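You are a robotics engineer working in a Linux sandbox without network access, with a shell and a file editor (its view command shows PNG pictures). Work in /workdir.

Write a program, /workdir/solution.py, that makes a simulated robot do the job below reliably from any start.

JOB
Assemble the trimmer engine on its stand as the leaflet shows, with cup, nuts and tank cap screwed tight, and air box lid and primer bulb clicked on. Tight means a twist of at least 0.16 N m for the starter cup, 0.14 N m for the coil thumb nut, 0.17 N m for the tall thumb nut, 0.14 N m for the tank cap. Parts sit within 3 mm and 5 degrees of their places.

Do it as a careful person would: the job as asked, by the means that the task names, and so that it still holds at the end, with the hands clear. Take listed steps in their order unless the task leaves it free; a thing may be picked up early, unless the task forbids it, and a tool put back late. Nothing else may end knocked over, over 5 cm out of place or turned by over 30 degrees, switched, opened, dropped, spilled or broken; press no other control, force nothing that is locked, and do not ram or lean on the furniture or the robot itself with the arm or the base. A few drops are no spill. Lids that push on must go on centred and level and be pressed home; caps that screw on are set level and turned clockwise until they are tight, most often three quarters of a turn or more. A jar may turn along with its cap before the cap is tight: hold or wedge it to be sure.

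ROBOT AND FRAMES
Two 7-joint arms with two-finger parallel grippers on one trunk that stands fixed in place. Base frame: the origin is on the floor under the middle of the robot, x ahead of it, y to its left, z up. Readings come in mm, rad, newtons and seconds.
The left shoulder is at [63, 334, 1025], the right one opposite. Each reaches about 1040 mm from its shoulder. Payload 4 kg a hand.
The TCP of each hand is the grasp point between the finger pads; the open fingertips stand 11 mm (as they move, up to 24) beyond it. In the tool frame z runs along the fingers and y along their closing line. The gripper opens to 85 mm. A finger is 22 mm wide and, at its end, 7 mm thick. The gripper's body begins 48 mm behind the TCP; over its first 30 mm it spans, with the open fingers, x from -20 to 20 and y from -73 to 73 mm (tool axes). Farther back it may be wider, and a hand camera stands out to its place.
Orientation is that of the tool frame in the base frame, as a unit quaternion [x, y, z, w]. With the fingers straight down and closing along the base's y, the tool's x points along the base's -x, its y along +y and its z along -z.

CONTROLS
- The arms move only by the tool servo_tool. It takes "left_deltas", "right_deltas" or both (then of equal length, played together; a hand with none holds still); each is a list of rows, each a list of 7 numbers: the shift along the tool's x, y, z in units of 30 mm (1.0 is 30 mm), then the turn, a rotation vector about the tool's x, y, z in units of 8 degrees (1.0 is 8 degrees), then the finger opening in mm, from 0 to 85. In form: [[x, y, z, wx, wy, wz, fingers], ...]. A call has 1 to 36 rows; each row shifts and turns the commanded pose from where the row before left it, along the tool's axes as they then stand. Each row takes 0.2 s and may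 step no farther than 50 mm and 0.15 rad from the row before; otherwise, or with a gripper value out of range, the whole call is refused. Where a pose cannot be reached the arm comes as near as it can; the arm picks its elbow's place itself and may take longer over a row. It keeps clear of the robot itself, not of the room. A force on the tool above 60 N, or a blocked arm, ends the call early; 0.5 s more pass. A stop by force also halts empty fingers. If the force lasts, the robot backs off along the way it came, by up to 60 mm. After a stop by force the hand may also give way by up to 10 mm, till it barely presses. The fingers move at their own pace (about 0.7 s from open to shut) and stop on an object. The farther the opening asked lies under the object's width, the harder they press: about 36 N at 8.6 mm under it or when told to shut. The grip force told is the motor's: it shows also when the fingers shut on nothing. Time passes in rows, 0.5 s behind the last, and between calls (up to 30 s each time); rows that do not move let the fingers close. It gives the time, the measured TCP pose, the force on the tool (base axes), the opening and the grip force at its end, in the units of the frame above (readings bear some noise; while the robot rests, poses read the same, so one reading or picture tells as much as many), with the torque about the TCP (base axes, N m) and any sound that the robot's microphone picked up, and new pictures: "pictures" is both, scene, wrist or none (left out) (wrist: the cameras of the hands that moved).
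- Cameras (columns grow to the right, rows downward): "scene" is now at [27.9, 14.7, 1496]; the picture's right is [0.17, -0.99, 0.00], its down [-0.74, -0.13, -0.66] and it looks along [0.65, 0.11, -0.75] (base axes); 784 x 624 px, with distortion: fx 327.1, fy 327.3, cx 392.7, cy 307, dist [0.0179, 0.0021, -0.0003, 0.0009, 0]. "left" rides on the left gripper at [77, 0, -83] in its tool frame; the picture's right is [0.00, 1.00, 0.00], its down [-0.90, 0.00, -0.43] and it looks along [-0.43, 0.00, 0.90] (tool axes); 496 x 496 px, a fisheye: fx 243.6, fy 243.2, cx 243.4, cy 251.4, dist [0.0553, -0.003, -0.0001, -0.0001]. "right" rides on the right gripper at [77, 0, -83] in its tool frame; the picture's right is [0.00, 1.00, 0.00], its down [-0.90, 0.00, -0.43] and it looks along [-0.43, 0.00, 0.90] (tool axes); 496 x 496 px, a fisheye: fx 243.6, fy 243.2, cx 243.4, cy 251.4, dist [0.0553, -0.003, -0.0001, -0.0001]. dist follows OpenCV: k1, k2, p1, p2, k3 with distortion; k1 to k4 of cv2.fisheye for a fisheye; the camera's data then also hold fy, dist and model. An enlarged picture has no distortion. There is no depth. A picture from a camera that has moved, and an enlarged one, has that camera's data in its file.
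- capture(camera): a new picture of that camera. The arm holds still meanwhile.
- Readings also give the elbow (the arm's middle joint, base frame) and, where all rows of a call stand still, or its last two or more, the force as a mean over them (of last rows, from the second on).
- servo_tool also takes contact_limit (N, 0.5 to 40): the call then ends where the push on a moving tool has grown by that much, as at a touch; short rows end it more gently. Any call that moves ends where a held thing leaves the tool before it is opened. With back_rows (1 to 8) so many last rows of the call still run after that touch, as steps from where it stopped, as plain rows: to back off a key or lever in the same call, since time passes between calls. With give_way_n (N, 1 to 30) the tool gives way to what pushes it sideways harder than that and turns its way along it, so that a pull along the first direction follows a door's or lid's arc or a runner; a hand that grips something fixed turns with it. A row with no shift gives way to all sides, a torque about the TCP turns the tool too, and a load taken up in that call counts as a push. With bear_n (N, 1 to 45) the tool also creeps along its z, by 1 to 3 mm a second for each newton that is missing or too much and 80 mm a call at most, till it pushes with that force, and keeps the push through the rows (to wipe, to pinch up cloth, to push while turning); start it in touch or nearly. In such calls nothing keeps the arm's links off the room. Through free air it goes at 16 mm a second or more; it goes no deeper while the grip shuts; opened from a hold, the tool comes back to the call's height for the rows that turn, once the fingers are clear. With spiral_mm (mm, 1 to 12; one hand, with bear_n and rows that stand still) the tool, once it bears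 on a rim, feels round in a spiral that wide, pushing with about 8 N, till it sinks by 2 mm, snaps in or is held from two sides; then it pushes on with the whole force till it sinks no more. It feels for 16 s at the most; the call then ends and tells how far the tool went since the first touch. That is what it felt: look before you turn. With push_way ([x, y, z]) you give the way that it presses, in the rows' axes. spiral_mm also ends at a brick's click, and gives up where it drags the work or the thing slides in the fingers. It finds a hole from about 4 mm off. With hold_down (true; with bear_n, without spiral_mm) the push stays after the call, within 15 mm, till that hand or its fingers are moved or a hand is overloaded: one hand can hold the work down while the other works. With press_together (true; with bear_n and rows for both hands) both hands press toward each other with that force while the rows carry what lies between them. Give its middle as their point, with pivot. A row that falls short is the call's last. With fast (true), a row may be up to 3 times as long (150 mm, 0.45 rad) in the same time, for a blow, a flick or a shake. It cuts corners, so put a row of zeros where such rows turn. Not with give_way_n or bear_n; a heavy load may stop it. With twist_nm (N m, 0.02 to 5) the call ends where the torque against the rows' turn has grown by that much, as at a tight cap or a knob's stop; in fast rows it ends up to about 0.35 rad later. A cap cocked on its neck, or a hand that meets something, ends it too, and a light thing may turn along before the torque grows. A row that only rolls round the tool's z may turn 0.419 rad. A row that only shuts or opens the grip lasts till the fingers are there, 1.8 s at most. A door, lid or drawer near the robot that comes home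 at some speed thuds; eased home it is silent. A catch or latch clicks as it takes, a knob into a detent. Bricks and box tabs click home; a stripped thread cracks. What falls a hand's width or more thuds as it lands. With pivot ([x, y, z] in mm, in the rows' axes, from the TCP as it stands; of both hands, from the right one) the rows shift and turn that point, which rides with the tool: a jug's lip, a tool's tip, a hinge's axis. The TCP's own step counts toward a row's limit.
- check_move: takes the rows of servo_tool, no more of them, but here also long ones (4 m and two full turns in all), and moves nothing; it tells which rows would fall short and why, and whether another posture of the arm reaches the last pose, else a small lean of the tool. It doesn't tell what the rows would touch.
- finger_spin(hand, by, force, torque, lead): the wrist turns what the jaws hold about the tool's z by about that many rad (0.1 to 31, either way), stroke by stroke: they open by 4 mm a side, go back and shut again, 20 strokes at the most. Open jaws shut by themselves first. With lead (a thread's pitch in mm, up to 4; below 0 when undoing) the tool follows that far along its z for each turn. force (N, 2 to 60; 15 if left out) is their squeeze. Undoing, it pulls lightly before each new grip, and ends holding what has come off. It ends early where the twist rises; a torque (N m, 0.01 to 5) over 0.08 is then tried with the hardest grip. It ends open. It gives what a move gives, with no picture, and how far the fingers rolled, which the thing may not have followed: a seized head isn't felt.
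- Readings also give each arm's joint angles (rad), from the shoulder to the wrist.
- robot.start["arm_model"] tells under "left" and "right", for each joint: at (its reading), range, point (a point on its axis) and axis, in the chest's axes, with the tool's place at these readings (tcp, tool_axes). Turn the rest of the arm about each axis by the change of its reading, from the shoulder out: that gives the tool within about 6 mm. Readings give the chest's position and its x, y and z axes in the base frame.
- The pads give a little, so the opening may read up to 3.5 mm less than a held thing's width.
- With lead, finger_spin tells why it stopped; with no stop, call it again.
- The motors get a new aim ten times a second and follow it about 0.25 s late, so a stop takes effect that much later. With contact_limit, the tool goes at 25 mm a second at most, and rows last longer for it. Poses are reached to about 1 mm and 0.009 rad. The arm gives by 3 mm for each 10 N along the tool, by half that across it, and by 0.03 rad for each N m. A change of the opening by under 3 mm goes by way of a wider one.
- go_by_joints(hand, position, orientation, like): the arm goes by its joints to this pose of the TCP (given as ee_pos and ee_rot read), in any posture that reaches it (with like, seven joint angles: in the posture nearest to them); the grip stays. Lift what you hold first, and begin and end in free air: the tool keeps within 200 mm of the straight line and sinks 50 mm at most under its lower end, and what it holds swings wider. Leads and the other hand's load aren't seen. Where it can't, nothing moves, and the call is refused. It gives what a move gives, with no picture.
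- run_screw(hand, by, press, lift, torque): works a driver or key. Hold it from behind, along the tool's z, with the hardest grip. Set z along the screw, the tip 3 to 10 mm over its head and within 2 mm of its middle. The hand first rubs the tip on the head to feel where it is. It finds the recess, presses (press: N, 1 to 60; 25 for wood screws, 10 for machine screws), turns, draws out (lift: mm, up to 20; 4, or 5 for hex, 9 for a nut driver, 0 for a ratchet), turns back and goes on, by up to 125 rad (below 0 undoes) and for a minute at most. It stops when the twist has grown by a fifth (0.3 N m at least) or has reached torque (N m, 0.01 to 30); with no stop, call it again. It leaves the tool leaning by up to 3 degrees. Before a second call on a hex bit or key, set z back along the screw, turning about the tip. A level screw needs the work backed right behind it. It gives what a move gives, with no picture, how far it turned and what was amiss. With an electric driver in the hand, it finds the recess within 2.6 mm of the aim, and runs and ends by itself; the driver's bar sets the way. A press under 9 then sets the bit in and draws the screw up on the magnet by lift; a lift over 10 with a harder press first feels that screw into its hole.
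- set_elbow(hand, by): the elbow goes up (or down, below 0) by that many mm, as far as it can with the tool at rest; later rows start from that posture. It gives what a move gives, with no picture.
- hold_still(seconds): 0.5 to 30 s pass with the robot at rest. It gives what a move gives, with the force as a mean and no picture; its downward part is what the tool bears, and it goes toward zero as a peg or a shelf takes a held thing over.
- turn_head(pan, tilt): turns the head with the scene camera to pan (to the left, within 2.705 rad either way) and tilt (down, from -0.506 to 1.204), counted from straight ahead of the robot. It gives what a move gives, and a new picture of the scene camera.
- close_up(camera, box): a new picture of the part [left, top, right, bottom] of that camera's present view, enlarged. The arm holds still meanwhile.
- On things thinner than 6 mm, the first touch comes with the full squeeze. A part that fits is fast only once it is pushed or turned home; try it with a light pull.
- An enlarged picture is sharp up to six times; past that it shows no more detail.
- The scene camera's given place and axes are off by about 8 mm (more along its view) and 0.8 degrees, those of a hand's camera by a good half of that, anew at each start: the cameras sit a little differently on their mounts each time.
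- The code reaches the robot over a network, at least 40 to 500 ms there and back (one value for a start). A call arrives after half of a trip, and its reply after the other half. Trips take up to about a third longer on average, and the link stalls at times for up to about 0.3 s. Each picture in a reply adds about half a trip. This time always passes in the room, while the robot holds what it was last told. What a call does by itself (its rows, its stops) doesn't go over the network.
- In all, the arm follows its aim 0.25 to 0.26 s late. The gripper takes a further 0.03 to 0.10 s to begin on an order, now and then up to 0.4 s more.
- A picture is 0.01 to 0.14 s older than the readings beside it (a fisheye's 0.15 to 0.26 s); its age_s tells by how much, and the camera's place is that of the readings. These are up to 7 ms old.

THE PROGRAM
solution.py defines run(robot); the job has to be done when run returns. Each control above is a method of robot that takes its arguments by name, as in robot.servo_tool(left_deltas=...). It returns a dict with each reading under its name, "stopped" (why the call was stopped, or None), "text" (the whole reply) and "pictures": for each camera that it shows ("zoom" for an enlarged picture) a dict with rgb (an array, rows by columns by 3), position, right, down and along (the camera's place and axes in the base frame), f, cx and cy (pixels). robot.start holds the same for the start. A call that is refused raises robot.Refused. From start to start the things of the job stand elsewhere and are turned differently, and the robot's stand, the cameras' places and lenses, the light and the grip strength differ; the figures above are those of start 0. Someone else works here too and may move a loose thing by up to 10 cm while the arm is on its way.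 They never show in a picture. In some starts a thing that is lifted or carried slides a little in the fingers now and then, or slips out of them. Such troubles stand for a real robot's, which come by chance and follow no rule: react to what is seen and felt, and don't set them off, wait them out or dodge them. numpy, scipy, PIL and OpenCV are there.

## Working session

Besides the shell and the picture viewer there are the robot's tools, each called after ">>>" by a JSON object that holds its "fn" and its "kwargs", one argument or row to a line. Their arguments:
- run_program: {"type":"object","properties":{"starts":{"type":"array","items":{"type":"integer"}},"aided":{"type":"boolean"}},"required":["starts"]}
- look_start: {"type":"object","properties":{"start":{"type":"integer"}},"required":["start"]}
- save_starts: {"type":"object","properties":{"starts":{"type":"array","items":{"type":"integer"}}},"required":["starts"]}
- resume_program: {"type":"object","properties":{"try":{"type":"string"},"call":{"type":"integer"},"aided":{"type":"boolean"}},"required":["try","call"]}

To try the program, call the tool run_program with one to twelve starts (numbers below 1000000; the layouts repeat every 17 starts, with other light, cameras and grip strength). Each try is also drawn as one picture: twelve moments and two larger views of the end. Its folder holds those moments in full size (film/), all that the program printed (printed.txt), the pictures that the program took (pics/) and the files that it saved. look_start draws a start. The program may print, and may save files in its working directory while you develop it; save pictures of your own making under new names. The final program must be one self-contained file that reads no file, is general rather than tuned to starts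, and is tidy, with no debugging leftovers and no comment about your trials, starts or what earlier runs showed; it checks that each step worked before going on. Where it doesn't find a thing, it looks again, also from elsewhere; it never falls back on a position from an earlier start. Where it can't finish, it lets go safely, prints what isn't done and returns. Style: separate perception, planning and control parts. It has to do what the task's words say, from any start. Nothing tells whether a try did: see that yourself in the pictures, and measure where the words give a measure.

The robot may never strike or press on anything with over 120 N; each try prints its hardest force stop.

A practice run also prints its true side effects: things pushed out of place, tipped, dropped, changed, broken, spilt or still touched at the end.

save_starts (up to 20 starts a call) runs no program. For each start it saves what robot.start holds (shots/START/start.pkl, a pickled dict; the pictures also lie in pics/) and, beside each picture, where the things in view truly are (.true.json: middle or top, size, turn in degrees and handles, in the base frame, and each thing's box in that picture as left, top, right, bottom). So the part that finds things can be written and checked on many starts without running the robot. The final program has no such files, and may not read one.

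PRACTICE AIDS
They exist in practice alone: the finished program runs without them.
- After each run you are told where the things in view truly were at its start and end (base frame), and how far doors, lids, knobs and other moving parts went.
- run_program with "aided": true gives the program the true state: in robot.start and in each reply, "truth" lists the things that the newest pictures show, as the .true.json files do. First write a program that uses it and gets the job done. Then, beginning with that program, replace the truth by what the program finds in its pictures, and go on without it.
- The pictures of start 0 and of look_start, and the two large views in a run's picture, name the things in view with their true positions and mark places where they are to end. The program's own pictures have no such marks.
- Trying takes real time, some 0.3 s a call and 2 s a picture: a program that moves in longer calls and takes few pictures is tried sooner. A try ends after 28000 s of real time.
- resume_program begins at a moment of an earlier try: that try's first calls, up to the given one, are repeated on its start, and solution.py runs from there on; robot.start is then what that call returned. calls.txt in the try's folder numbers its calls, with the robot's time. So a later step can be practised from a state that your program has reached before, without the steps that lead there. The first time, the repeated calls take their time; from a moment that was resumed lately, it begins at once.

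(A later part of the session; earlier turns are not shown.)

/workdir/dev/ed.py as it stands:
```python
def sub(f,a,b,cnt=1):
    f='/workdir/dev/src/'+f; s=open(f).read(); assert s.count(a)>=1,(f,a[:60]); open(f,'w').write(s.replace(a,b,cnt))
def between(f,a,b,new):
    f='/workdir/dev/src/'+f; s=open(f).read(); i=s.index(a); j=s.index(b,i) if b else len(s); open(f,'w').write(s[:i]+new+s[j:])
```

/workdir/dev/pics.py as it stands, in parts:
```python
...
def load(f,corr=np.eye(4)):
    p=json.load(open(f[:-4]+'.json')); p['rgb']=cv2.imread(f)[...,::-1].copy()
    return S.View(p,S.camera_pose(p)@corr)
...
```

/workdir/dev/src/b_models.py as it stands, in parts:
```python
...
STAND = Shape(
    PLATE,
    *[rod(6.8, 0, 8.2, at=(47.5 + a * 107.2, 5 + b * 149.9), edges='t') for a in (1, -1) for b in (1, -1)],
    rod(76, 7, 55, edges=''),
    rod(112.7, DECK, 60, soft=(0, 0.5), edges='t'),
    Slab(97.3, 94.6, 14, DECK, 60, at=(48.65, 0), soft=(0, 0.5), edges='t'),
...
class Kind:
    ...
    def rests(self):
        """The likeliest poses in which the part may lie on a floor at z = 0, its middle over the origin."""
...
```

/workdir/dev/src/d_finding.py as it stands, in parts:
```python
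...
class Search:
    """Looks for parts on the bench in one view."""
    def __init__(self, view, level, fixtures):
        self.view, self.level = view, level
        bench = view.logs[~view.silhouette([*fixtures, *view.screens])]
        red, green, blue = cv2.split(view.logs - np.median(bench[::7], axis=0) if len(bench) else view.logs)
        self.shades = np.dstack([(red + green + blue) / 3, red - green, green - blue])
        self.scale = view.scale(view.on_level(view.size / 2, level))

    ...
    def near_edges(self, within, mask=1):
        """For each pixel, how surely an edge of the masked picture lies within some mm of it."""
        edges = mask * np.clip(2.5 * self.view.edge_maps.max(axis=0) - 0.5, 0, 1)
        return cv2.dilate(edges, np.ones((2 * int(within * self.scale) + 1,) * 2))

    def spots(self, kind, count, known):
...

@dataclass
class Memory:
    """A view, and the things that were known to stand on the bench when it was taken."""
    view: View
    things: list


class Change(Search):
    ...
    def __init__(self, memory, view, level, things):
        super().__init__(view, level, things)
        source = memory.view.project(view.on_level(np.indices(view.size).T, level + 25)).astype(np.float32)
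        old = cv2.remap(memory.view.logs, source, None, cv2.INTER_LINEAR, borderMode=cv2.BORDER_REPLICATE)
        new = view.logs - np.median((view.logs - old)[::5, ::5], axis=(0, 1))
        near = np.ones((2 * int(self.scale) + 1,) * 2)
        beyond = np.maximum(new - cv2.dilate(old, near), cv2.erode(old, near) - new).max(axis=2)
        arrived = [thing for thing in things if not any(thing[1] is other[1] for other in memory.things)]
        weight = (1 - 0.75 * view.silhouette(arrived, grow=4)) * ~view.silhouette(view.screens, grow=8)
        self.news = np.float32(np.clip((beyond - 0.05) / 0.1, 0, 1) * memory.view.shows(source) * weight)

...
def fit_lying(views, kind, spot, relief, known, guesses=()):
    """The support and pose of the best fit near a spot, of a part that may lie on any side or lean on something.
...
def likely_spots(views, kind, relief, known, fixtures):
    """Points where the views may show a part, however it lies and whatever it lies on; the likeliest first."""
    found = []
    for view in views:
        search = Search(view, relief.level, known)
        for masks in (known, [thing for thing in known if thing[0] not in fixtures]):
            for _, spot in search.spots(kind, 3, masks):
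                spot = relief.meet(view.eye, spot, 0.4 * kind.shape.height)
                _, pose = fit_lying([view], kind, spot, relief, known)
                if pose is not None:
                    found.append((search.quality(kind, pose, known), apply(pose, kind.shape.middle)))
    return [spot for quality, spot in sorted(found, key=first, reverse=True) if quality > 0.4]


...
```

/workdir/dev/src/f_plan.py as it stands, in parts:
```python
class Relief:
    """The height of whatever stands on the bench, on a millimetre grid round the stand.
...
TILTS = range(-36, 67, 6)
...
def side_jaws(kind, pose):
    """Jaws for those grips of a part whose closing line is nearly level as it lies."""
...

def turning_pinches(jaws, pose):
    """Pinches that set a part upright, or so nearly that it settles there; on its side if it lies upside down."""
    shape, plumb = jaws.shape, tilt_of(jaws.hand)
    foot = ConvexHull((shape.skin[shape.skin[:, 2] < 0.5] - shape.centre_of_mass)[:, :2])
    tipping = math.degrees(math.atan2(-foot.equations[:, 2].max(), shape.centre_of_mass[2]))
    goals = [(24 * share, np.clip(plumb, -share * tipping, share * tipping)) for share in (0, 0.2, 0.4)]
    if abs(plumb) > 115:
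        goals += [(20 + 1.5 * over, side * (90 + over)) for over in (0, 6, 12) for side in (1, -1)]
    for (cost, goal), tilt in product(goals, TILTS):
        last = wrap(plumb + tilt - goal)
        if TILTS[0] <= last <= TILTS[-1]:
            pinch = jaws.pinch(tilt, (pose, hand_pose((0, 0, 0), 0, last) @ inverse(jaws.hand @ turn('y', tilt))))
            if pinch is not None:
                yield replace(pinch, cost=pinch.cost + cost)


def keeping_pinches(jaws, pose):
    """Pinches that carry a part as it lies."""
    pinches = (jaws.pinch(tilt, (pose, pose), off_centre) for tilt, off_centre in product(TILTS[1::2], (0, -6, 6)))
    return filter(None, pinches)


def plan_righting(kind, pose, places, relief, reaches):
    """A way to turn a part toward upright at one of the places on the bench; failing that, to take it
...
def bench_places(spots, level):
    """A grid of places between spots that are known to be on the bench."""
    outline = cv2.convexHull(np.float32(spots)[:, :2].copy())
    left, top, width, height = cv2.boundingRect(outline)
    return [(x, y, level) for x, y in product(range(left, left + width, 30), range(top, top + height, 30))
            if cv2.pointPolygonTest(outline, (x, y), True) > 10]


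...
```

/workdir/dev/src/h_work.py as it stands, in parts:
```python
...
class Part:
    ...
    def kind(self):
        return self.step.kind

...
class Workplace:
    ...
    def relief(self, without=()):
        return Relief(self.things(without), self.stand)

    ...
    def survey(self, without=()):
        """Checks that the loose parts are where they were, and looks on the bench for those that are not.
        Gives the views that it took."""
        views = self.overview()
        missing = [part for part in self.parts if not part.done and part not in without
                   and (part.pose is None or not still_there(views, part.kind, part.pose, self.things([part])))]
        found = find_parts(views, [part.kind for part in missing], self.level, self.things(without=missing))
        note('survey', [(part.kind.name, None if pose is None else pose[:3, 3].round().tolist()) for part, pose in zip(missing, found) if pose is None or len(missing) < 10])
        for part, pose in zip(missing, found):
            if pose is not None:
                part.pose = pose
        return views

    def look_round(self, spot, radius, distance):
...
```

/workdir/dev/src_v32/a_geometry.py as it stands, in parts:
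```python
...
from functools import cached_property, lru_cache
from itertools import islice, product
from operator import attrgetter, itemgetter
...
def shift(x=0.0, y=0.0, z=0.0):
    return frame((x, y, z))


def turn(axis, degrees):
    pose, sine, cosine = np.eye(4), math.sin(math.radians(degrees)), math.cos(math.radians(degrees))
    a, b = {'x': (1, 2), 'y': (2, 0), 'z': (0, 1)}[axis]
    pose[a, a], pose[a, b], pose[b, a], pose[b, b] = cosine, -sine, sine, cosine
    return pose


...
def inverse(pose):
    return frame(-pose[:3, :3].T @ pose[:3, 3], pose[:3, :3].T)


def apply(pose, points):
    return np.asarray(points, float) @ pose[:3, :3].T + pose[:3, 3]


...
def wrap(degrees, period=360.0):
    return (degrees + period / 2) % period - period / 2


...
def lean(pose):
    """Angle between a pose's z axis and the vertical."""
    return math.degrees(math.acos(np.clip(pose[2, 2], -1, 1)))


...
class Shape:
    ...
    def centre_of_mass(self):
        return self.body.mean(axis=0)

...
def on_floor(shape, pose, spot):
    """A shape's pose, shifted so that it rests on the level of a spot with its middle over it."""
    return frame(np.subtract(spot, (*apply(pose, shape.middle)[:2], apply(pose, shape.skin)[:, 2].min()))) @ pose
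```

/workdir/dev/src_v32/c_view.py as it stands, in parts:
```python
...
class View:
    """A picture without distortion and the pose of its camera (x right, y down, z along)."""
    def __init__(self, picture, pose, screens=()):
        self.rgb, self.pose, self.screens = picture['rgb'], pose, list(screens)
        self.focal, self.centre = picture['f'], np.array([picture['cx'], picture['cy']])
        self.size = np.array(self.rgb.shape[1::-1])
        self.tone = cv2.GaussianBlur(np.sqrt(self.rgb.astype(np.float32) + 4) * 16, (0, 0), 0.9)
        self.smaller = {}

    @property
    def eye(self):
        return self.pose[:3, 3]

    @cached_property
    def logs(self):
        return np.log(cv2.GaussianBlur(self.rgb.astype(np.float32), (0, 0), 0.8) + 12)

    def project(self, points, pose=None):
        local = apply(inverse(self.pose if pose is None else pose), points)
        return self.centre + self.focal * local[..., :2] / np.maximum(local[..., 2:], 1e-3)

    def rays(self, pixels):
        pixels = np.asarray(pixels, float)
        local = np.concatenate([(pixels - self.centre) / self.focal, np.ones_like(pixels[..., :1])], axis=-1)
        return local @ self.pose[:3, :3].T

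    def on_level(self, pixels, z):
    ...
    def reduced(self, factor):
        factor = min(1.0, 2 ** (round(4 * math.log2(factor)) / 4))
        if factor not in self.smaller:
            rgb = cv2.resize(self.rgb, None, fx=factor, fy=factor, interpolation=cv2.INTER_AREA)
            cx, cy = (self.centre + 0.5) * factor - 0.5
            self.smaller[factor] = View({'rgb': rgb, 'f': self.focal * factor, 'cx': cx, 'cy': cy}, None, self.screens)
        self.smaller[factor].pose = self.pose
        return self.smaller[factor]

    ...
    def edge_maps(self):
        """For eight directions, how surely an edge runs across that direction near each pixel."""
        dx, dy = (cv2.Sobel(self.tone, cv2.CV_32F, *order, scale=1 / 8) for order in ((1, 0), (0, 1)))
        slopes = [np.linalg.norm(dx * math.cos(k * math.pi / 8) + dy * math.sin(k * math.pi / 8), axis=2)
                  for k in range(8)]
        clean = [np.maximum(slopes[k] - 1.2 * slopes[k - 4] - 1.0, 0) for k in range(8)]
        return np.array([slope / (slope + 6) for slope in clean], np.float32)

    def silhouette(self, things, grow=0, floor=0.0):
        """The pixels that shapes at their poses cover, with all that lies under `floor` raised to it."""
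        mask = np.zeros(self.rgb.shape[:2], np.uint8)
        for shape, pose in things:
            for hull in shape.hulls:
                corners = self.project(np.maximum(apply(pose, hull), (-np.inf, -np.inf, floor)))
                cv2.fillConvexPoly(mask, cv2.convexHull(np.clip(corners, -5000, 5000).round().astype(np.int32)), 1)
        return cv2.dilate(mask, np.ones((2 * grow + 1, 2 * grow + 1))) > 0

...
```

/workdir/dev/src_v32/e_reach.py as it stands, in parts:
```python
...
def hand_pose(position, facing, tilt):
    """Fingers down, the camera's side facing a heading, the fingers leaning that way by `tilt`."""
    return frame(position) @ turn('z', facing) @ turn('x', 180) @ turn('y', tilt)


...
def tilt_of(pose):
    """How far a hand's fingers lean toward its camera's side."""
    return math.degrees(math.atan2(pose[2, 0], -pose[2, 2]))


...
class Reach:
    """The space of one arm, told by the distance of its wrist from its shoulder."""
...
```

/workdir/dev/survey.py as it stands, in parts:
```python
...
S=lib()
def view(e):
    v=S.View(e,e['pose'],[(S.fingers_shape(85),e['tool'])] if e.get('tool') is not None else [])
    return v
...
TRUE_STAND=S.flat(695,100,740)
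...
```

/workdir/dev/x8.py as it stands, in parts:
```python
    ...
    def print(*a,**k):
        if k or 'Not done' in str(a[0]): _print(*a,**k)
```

```bash
cd /workdir/dev; cat > /tmp/e3.py <<'EOF'
from ed import *
sub('c_view.py','''        self.rgb, self.pose, self.screens = picture['rgb'], pose, list(screens)
''','''        self.picture, self.rgb, self.pose, self.screens = picture, picture['rgb'], pose, list(screens)
''')
sub('c_view.py','''        self.tone = cv2.GaussianBlur(np.sqrt(self.rgb.astype(np.float32) + 4) * 16, (0, 0), 0.9)
        self.smaller = {}
''','''        self.smaller = {}

    def bare(self):
        """The same view without all that was computed from it, to be kept for long."""
        return View(self.picture, self.pose, self.screens)
''')
sub('c_view.py','''    @cached_property
    def logs(self):
''','''    @cached_property
    def tone(self):
        return cv2.GaussianBlur(np.sqrt(self.rgb.astype(np.float32) + 4) * 16, (0, 0), 0.9)

    def logs(self):
''')
sub('c_view.py','''            self.smaller[factor] = View({'rgb': rgb, 'f': self.focal * factor, 'cx': cx, 'cy': cy}, None, self.screens)
''','''            picture = {'rgb': rgb, 'f': self.focal * factor, 'cx': cx, 'cy': cy}
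            self.smaller = {factor: View(picture, None, self.screens)}
''')
between('c_view.py','''        slopes = [np.linalg.norm(dx''','''    def silhouette''','''        maps = np.empty((8, *dx.shape[:2]), np.float32)
        for k in range(4):
            slopes = [np.linalg.norm(dx * math.cos(angle) + dy * math.sin(angle), axis=2)
                      for angle in (k * math.pi / 8, (k + 4) * math.pi / 8)]
            clean = np.maximum(np.array(slopes) - 1.2 * np.array(slopes[::-1]) - 1.0, 0)
            maps[k::4] = clean / (clean + 6)
        return maps

''')
sub('d_finding.py','''        self.view, self.level = view, level
        bench = view.logs[~view.silhouette([*fixtures, *view.screens])]
        red, green, blue = cv2.split(view.logs - np.median(bench[::7], axis=0) if len(bench) else view.logs)
        self.shades = np.dstack([(red + green + blue) / 3, red - green, green - blue])
''','''        self.view, self.level, logs = view.bare(), level, view.logs()
        bench = logs[~view.silhouette([*fixtures, *view.screens])]
        red, green, blue = cv2.split(logs - np.median(bench[::7], axis=0) if len(bench) else logs)
        self.shades = np.dstack([(red + green + blue) / 3, red - green, green - blue])
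        self.edges = np.clip(2.5 * view.bare().edge_maps.max(axis=0) - 0.5, 0, 1)
''')
sub('d_finding.py','''        edges = mask * np.clip(2.5 * self.view.edge_maps.max(axis=0) - 0.5, 0, 1)
        return cv2.dilate(edges, np.ones((2 * int(within * self.scale) + 1,) * 2))
''','''        return cv2.dilate(mask * self.edges, np.ones((2 * int(within * self.scale) + 1,) * 2))
''')
sub('d_finding.py','''@dataclass
class Memory:
    """A view, and the things that were known to stand on the bench when it was taken."""
    view: View
    things: list
''','''class Memory:
    """A view, and the things that were known to stand on the bench when it was taken."""

    def __init__(self, view, things):
        self.view, self.things = view.bare(), things
''')
sub('d_finding.py','''        old = cv2.remap(memory.view.logs, source, None, cv2.INTER_LINEAR, borderMode=cv2.BORDER_REPLICATE)
        new = view.logs - np.median((view.logs - old)[::5, ::5], axis=(0, 1))
''','''        old = cv2.remap(memory.view.logs(), source, None, cv2.INTER_LINEAR, borderMode=cv2.BORDER_REPLICATE)
        new = view.logs()
        new -= np.median((new - old)[::5, ::5], axis=(0, 1))
''')
sub('d_finding.py','''        search = Search(view, relief.level, known)
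        for masks''','''        search = Search(view, relief.level, known)
        for masks''')
sub('d_finding.py','''fit_lying([view], kind, spot, relief, known)
                if pose is not None:''','''fit_lying([search.view], kind, spot, relief, known)
                if pose is not None:''')
sub('h_work.py','''                part.pose = pose
        return views
''','''                part.pose = pose
        return [view.bare() for view in views]
''')
EOF
PYTHONPATH=. python3 /tmp/e3.py; python3 build.py harness.py x8.py; cp /workdir/solution.py /tmp/s1.py; timeout 550 python3 replay.py 033_start54 /tmp/s1.py; diff <(sed 's/[0-9]*s$//; s/rss.*//' /tmp/replay_start54/notes.txt) <(sed 's/[0-9]*s$//; s/rss.*//' /workdir/runs/033_start54/notes.txt) | head -20
```

```text
1 go_by_joints rss (86, 85)
5 turn_head rss (98, 117)
7 close_up rss (137, 168)
52 servo_tool rss (178, 288)
0 ok; 1 ok; 286 servo_tool rss (282, 331)
all replayed
end 291 (282, 331) cpu 149
44a45
> 73:    truth [([593, 266, 764], 14)]
76a78
> 114:    truth [([583, 181, 748], 0)]
110a113
> 156:    truth [([728, 110, 828], 0), ([532, 83, 745], 0)]
114a118
> 162:    truth [([728, 110, 828], 0), ([532, 83, 745], 0)]
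118a123
> 168:    truth [([728, 110, 828], 0), ([532, 83, 745], 0)]
122a128
> 174:    truth [([728, 110, 828], 0), ([532, 83, 745], 0)]
126a133
> 180:    truth [([728, 110, 828], 0), ([532, 83, 745], 0)]
130a138
> 186:    truth [([728, 110, 828], 0), ([532, 83, 745], 0)]
134a143
> 192:    truth [([728, 110, 828], 0), ([532, 83, 745], 0)]
156a166
> 235:    truth [([728, 110, 828], 0), ([532, 83, 745], 0)]
```

```bash
cd /workdir/dev; diff <(sed 's/[0-9]*s$//; s/rss.*//' /tmp/replay_start54/notes.txt) <(grep -v truth /workdir/runs/033_start54/notes.txt | sed 's/[0-9]*s$//; s/rss.*//') | head -10
cat > /tmp/e4.py <<'EOF'
from ed import *
between('f_plan.py','def turning_pinches(jaws, pose):','def keeping_pinches','''def release_leans(jaws):
    """Costs and leans, about the closing line, at which a part may be let go: upright or so that it settles upright;
    on its side if it lies upside down and would not fall back from there."""
    shape, plumb = jaws.shape, tilt_of(jaws.hand)
    skin = shape.skin - shape.centre_of_mass

    def height(angle):
        return -(skin @ (hand_pose((0, 0, 0), 0, plumb - angle) @ inverse(jaws.hand))[2, :3]).min()

    foot = ConvexHull(skin[shape.skin[:, 2] < 0.5, :2])
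    tipping = math.degrees(math.atan2(-foot.equations[:, 2].max(), shape.centre_of_mass[2]))
    yield from ((24 * share, np.clip(plumb, -share * tipping, share * tipping)) for share in (0, 0.2, 0.4))
    for side in (1, -1):
        rising = takewhile(lambda angle: height(side * (angle + 8)) > height(side * (angle + 7)), range(6, 90, 6))
        yield from ((20 + angle, side * angle) for angle in rising if 40 < angle < abs(plumb) - 20)
        for over in (0, 6, 12) if abs(plumb) > 115 else ():
            if height(side * (94 + over)) > height(side * (93 + over)):
                yield 20 + 1.5 * over, side * (90 + over)


def turning_pinches(jaws, pose):
    """Pinches that turn a part toward upright."""
    for (cost, goal), tilt in product(release_leans(jaws), TILTS):
        last = wrap(tilt_of(jaws.hand) + tilt - goal)
        if TILTS[0] <= last <= TILTS[-1]:
            pinch = jaws.pinch(tilt, (pose, hand_pose((0, 0, 0), 0, last) @ inverse(jaws.hand @ turn('y', tilt))))
            if pinch is not None:
                yield replace(pinch, cost=pinch.cost + cost)


''')
sub('a_geometry.py','from itertools import islice, product','from itertools import islice, product, takewhile')
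EOF
PYTHONPATH=. python3 /tmp/e4.py; python3 build.py; cat survey.py | head -12; cat > /tmp/t.py <<'EOF'
from survey import *
seen=set()
for st in S.STEPS:
    k=st.kind
    if k in seen: continue
    seen.add(k)
    for rest in k.rests:
        if S.lean(rest)<1: continue
        o={}
        for j in S.side_jaws(k,rest):
            o.setdefault((j.grip.width,abs(round(S.tilt_of(j.hand)/10)*10)),sorted({round(a*np.sign(S.tilt_of(j.hand))) for c,a in S.release_leans(j)}-{0}))
        print(k.name,round(S.lean(rest)),o)
EOF
PYTHONPATH=. python3 /tmp/t.py | cut -c1-260
```

```text
196d195
< 291: spots [948.0 82.0 851.0 948.0 82.0 851.0 948.0 82.0 851.0 882.0 -96.0 755.0 937.0 157.0 863.0 934.0 85.0 863.0 934.0 85.0 863.0 873.0 -103.0 747.0] 
import pickle,glob,json,numpy as np,cv2
def lib():
    ns={}
    src=''.join(open(f).read() for f in sorted(glob.glob('/workdir/dev/src/*.py')))
    import os; open('/tmp/sol_%d'%os.getpid(),'w').write(src); os.replace('/tmp/sol_%d'%os.getpid(),'/tmp/sol_lib.py')
    import importlib,sys
    sys.path.insert(0,'/tmp'); import sol_lib; return sol_lib
def log(s):
    d=[p for p in glob.glob(f'/workdir/runs/01[012]_start{s}')][0]
    return pickle.load(open(d+'/log.pkl','rb'))
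def truth(s):
    f=glob.glob(f'/workdir/shots/{s}/pics/*scene.true.json')[0]Traceback (most recent call last):
  File "/tmp/t.py", line 1, in <module>
    from survey import *
  File "/workdir/dev/survey.py", line 1, in <module>
    import pickle,glob,json,numpy as np,cv2
ModuleNotFoundError: No module named 'cv2'
```

```bash
cd /workdir/dev; PYTHONPATH=.:$PYTHONPATH python3 /tmp/t.py | cut -c1-260
```

```text
flywheel 180 {(34, 180): [-66, -60, -54, -48, -42, 16, 31, 42, 48, 54, 60, 66]}
flywheel 90 {(34, 90): [-66, -60, -54, -48, -42, 16, 31, 42, 48, 54, 60, 66]}
starter cup 180 {(35, 180): [-102, -96, -90, -60, -54, -48, -42, 14, 28, 42, 48, 54, 60, 90, 96, 102]}
starter cup 90 {(35, 90): [-60, -54, -48, -42, 14, 28, 42, 48, 54, 60]}
coil spacer 90 {(14, 90): [-42, 11, 22, 42]}
ignition coil 180 {(21.6, 180): [-102, -96, -90, -60, -54, -48, -42, 14, 27, 42, 48, 54, 60], (69.4, 180): [-102, -96, -90, -60, -54, -48, -42, 14, 27, 42, 48, 54, 60]}
ignition coil 125 {(21.6, 130): [-102, -96, -90, -60, -54, -48, -42, 14, 27, 42, 48, 54, 60], (69.4, 130): [-102, -96, -90, -60, -54, -48, -42, 14, 27, 42, 48, 54, 60]}
ignition coil 90 {(21.6, 90): [-60, -54, -48, -42, 14, 27, 42, 48, 54, 60], (69.4, 90): [-60, -54, -48, -42, 14, 27, 42, 48, 54, 60]}
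ignition coil 90 {(21.6, 90): [-60, -54, -48, -42, 14, 27, 42, 48, 54, 60], (69.4, 90): [-60, -54, -48, -42, 14, 27, 42, 48, 54, 60]}
ignition coil 90 {(21.6, 90): [-60, -54, -48, -42, 14, 27, 42, 48, 54, 60], (69.4, 90): [-60, -54, -48, -42, 14, 27, 42, 48, 54, 60]}
coil thumb nut 180 {(19.6, 180): [-102, -96, -90, 5, 10, 90, 96, 102], (12.6, 180): [-102, -96, -90, 5, 10, 90, 96, 102]}
coil thumb nut 76 {(19.6, 80): [5, 10], (19.6, 70): [5, 10], (12.6, 80): [5, 10], (12.6, 70): [5, 10]}
coil thumb nut 90 {(19.6, 90): [5, 10], (12.6, 90): [5, 10]}
primer bulb 90 {(21, 90): [-42, 10, 20, 42]}
primer bulb 180 {(21, 180): [-102, -96, -90, -42, 10, 20, 42, 90, 96, 102]}
air filter 90 {(54, 90): [-54, -48, -42, 13, 27, 42, 48, 54]}
air filter 90 {(42, 90): [-60, -54, -48, -42, 13, 27, 42, 48, 54, 60]}
air box lid 180 {(55.5, 180): [-96, -90, -60, -54, -48, -42, 13, 26, 42, 48, 54, 60, 90, 96], (67.6, 180): [-96, -90, -54, -48, -42, 13, 26, 42, 48, 54, 90, 96]}
air box lid 90 {(67.6, 90): [-54, -48, -42, 13, 26, 42, 48, 54]}
air box lid 90 {(55.5, 90): [-60, -54, -48, -42, 13, 26, 42, 48, 54, 60]}
air box lid 90 {}
air box lid 90 {}
tank mount 111 {(12, 110): [-48, -42, 12, 24, 42, 48], (21, 110): [-48, -42, 12, 24, 42, 48]}
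tank mount 90 {(12, 90): [-48, -42, 12, 24, 42, 48], (21, 90): [-48, -42, 12, 24, 42, 48]}
tank mount 180 {(12, 180): [-90, -48, -42, 12, 24, 42, 48, 90], (21, 180): [-90, -48, -42, 12, 24, 42, 48, 90]}
fuel tank 90 {(31, 90): [9, 19], (81.3, 90): [9, 19]}
fuel tank 130 {(31, 130): [-102, -96, -90, 9, 19, 90, 96, 102], (31, 140): [-102, -96, -90, -48, -42, 9, 19, 42, 48, 90, 96, 102], (81.3, 130): [-102, -96, -90, 9, 19, 90, 96, 102]}
fuel tank 180 {(55.3, 180): [-60, -54, -48, -42, 9, 19, 42, 48, 54, 60], (31, 180): [-60, -54, -48, -42, 9, 19, 42, 48, 54, 60], (81.3, 180): [-102, -96, -90, 9, 19, 90, 96, 102]}
fuel tank 145 {(31, 140): [-102, -96, -90, -42, 9, 19, 42, 90, 96, 102], (31, 150): [-102, -96, -90, -42, 9, 19, 42, 90, 96, 102], (31, 160): [-102, -96, -48, -42, 9, 19, 42, 48, 96, 102], (81.3, 150): [-102, -96, -90, 9, 19, 90, 96, 102]}
fuel tank 145 {(31, 140): [-102, -96, -90, -42, 9, 19, 42, 90, 96, 102], (31, 150): [-102, -96, -90, -48, -42, 9, 19, 42, 48, 90, 96, 102], (31, 160): [-60, -54, -48, -42, 9, 19, 42, 48, 54, 60], (81.3, 150): [-102, -96, -90, 9, 19, 90, 96, 102]}
tank cap 180 {(41, 180): [-102, -96, -90, -48, -42, 12, 24, 42, 48, 90, 96, 102]}
tank cap 90 {(41, 90): [-48, -42, 12, 24, 42, 48]}
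fan cover 180 {(54, 180): [-96, -90, -48, -42, 11, 22, 42, 48, 54, 90, 96], (2.9, 180): [-96, -90, -48, -42, 11, 22, 42, 48, 54, 90, 96]}
fan cover 90 {(54, 90): [-54, -48, -42, 11, 22, 42, 48]}
fan cover 90 {(54, 90): [-54, -48, -42, 11, 22, 42, 48]}
fan cover 90 {(54, 90): [-60, -54, -48, -42, 11, 22, 42, 48], (2.9, 90): [-54, -48, -42, 11, 22, 42, 48]}
fan cover 90 {(54, 90): [-60, -54, -48, -42, 11, 22, 42, 48], (2.9, 90): [-54, -48, -42, 11, 22, 42, 48]}
pull starter 180 {(49, 180): [-78, -72, -66, -60, -54, -48, -42, 14, 28, 42, 48, 54, 60, 66, 90], (48.4, 180): [-78, -72, -66, -60, -54, -48, -42, 14, 28, 42, 48, 54, 60, 66, 90]}
pull starter 90 {(49, 90): [-66, -60, -54, -48, -42, 14, 28, 42, 48, 54, 60, 66]}
pull starter 90 {(49, 90): [-66, -60, -54, -48, -42, 14, 28, 42, 48, 54, 60, 66]}
pull starter 90 {(49, 90): [-66, -60, -54, -48, -42, 14, 28, 42, 48, 54, 60, 66], (48.4, 90): [-66, -60, -54, -48, -42, 14, 28, 42, 48, 54, 60, 66]}
pull starter 90 {(49, 90): [-66, -60, -54, -48, -42, 14, 28, 42, 48, 54, 60, 66], (48.4, 90): [-66, -60, -54, -48, -42, 14, 28, 42, 48, 54, 60, 66]}
tall thumb nut 180 {(23.6, 180): [-102, -96, -90, 4, 9, 90, 96, 102], (13.4, 180): [-102, -96, -90, 4, 9, 90, 96, 102]}
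tall thumb nut 73 {(23.6, 70): [4, 9], (13.4, 70): [4, 9]}
tall thumb nut 90 {(23.6, 90): [4, 9], (13.4, 90): [4, 9]}
```

```bash
cd /workdir/dev; cat > /tmp/e5.py <<'EOF'
from ed import *
between('f_plan.py','''    for side in (1, -1):
        rising''','''

def turning_pinches''','''    for side in (1, -1) if abs(plumb) > 115 else ():
        steady = [over for over in (0, 6, 12) if height(side * (94 + over)) > height(side * (93 + over))]
        sinking = takewhile(lambda angle: height(side * (angle + 8)) > height(side * (angle + 7)), range(6, 90, 6))
        yield from ((20 + 1.5 * over, side * (90 + over)) for over in steady)
        yield from ((20 + angle, side * angle) for angle in sinking if not steady)
''')
sub('f_plan.py','''upright or so that it settles upright;
    on its side if it lies upside down and would not fall back from there."""''','''upright, or so nearly that it settles
    there. One that lies upside down may go on its side, or, if it can't stay there, past where it would fall back."""''')
EOF
PYTHONPATH=.:$PYTHONPATH python3 /tmp/e5.py; python3 build.py; time python3 tright.py 7 12 14 15 4 9 1 13 | cut -c1-200; cat > /tmp/t.py <<'EOF'
from survey import *
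lay=pickle.load(open('layouts.pkl','rb'))
reaches={'left':S.Reach((60,330,1025)),'right':S.Reach((60,-330,1025))}
rng=np.random.default_rng(1); i=12; kind=S.TANK
for trial in range(6):
    lf,P=lay[rng.integers(17)]; places=[S.apply(p,x.kind.shape.middle*(1,1,0)) for p,x in zip(P,S.STEPS)]
    P=[TRUE_STAND@S.shift(*x.seat) if j<i else p for j,(x,p) in enumerate(zip(S.STEPS,P))]
    things=[(S.STAND,TRUE_STAND),(S.LEAFLET,lf)]+[(x.kind.shape,p) for j,(x,p) in enumerate(zip(S.STEPS,P)) if j!=i]
    rel=S.Relief(things,TRUE_STAND); bp=S.bench_places([*places,*S.apply(TRUE_STAND,S.STAND.hulls[0])],740)
    pose=S.on_floor(kind.shape,S.turn('z',rng.uniform(0,360))@S.turn('y',155),places[i]); s=''
    for n in range(5):
        pl=S.plan_righting(kind,pose,bp,rel,reaches)
        if pl is None: s+='NONE'; break
        a,b=pose@pl.grasp,pl.goal@pl.grasp
        s+='%s%d:%d>%d(%d) at %s '%(pl.side[0],pl.grip.width,S.tilt_of(a),S.tilt_of(b),round(S.lean(pl.goal)),pl.goal[:2,3].round()); pose=pl.goal
        if S.lean(pose)<62: break
    print(s)
EOF
PYTHONPATH=.:$PYTHONPATH python3 /tmp/t.py
```

```text
fuel tank 90 4s l31:36>-35(19)  | l66:18>18(90) r31:36>-35(19)  | l66:18>18(90) r31:48>-32(9) 
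fuel tank 130 5s NONE | l81:0>40(90) l31:-35>35(19)  | NONE
fuel tank 180 4s NONE | l55:6>6(180) NONE | NONE
fuel tank 145 5s NONE | NONE | NONE
fuel tank 145 6s NONE | NONE | NONE
fan cover 180 24s l2:18>18(180) r2:-29>59(90) l54:-29>38(22)  | l2:-29>54(96) NONE | l2:18>18(180) r2:-29>59(90) l54:-29>38(22) 
fan cover 90 6s NONE | l54:-24>44(22)  | l54:36>-32(22) 
fan cover 90 6s NONE | l54:-18>50(22)  | l54:36>-32(22) 
fan cover 90 8s l54:36>-32(22)  | NONE | r54:54>-36(0) 
fan cover 90 12s l54:17>17(90) r54:59>-29(0)  | NONE | NONE
ll starter 180 18s r48:29>29(180) l48:59>-29(90) l49:29>-31(28)  | r48:18>18(180) r48:-29>59(90) l49:-29>31(28)  | r48:29>29(180) r48:-29>59(90) l49:-29>31(28) 
ll starter 90 5s r49:42>-19(28)  | r49:36>-25(28)  | NONE
ll starter 90 5s r49:-23>37(28)  | r49:36>-25(28)  | r49:36>-25(28) 
ll starter 90 8s r48:29>29(90) r49:-24>37(28)  | r49:29>-31(28)  | l49:42>-19(28) 
ll starter 90 5s r49:36>-25(28)  | r49:-11>49(28)  | l49:41>-33(14) 
ition coil 180 2s r69:-36>54(90) l21:-29>32(27)  | r69:-36>48(96) l21:-11>56(27)  | r69:-29>59(90) l21:-29>32(27) 
ition coil 125 2s r69:-29>53(42) l21:-29>12(0)  | r69:-24>47(54) l21:-5>34(14)  | r69:-36>59(30) 
ition coil 90 1s r21:-29>32(27)  | r21:-29>32(27)  | r21:36>-26(27) 
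ition coil 90 1s r21:-11>50(27)  | r21:-11>50(27)  | l21:-5>56(27) 
ition coil 90 1s l21:-18>44(27)  | r21:-12>50(27)  | r21:29>-32(27) 
ir box lid 180 2s l67:47>-36(96) r67:35>-34(26)  | r67:-29>59(90) l67:-17>46(26)  | r55:-36>54(90) l55:-24>40(26) 
ir box lid 90 1s l67:36>-28(26)  | l67:36>-28(26)  | r67:-18>46(26) 
ir box lid 90 1s r55:29>-34(26)  | r55:-18>46(26)  | l55:42>-22(26) 
ir box lid 90 0s NONE | NONE | NONE
ir box lid 90 0s NONE | NONE | NONE
tarter cup 180 5s l35:-36>54(90) r35:-29>31(28)  | r35:-35>54(90) l35:-18>43(28)  | l35:-36>54(90) r35:-29>31(28) 
tarter cup 90 2s l35:-11>49(28)  | r35:36>-25(28)  | r35:29>-31(28) 
tank cap 180 9s l41:41>-35(102) l41:5>5(102) r41:54>-35(12)  | r41:54>-36(90) r41:35>-29(24)  | l41:41>-36(102) r41:53>-23(24) 
tank cap 90 4s l41:-29>35(24)  | l41:-24>41(24)  | l41:29>-35(24) 
l55:18>18(155) at [ 561. -144.] NONE
l55:18>18(155) at [ 561. -144.] NONE
l55:18>18(155) at [649. 474.] l55:18>18(155) at [649. 474.] l55:18>18(155) at [649. 474.] l55:18>18(155) at [649. 474.] l55:18>18(155) at [649. 474.] 
NONE
NONE
NONE
real	3m48.739s
user	6m46.391s
sys	0m40.907s
```

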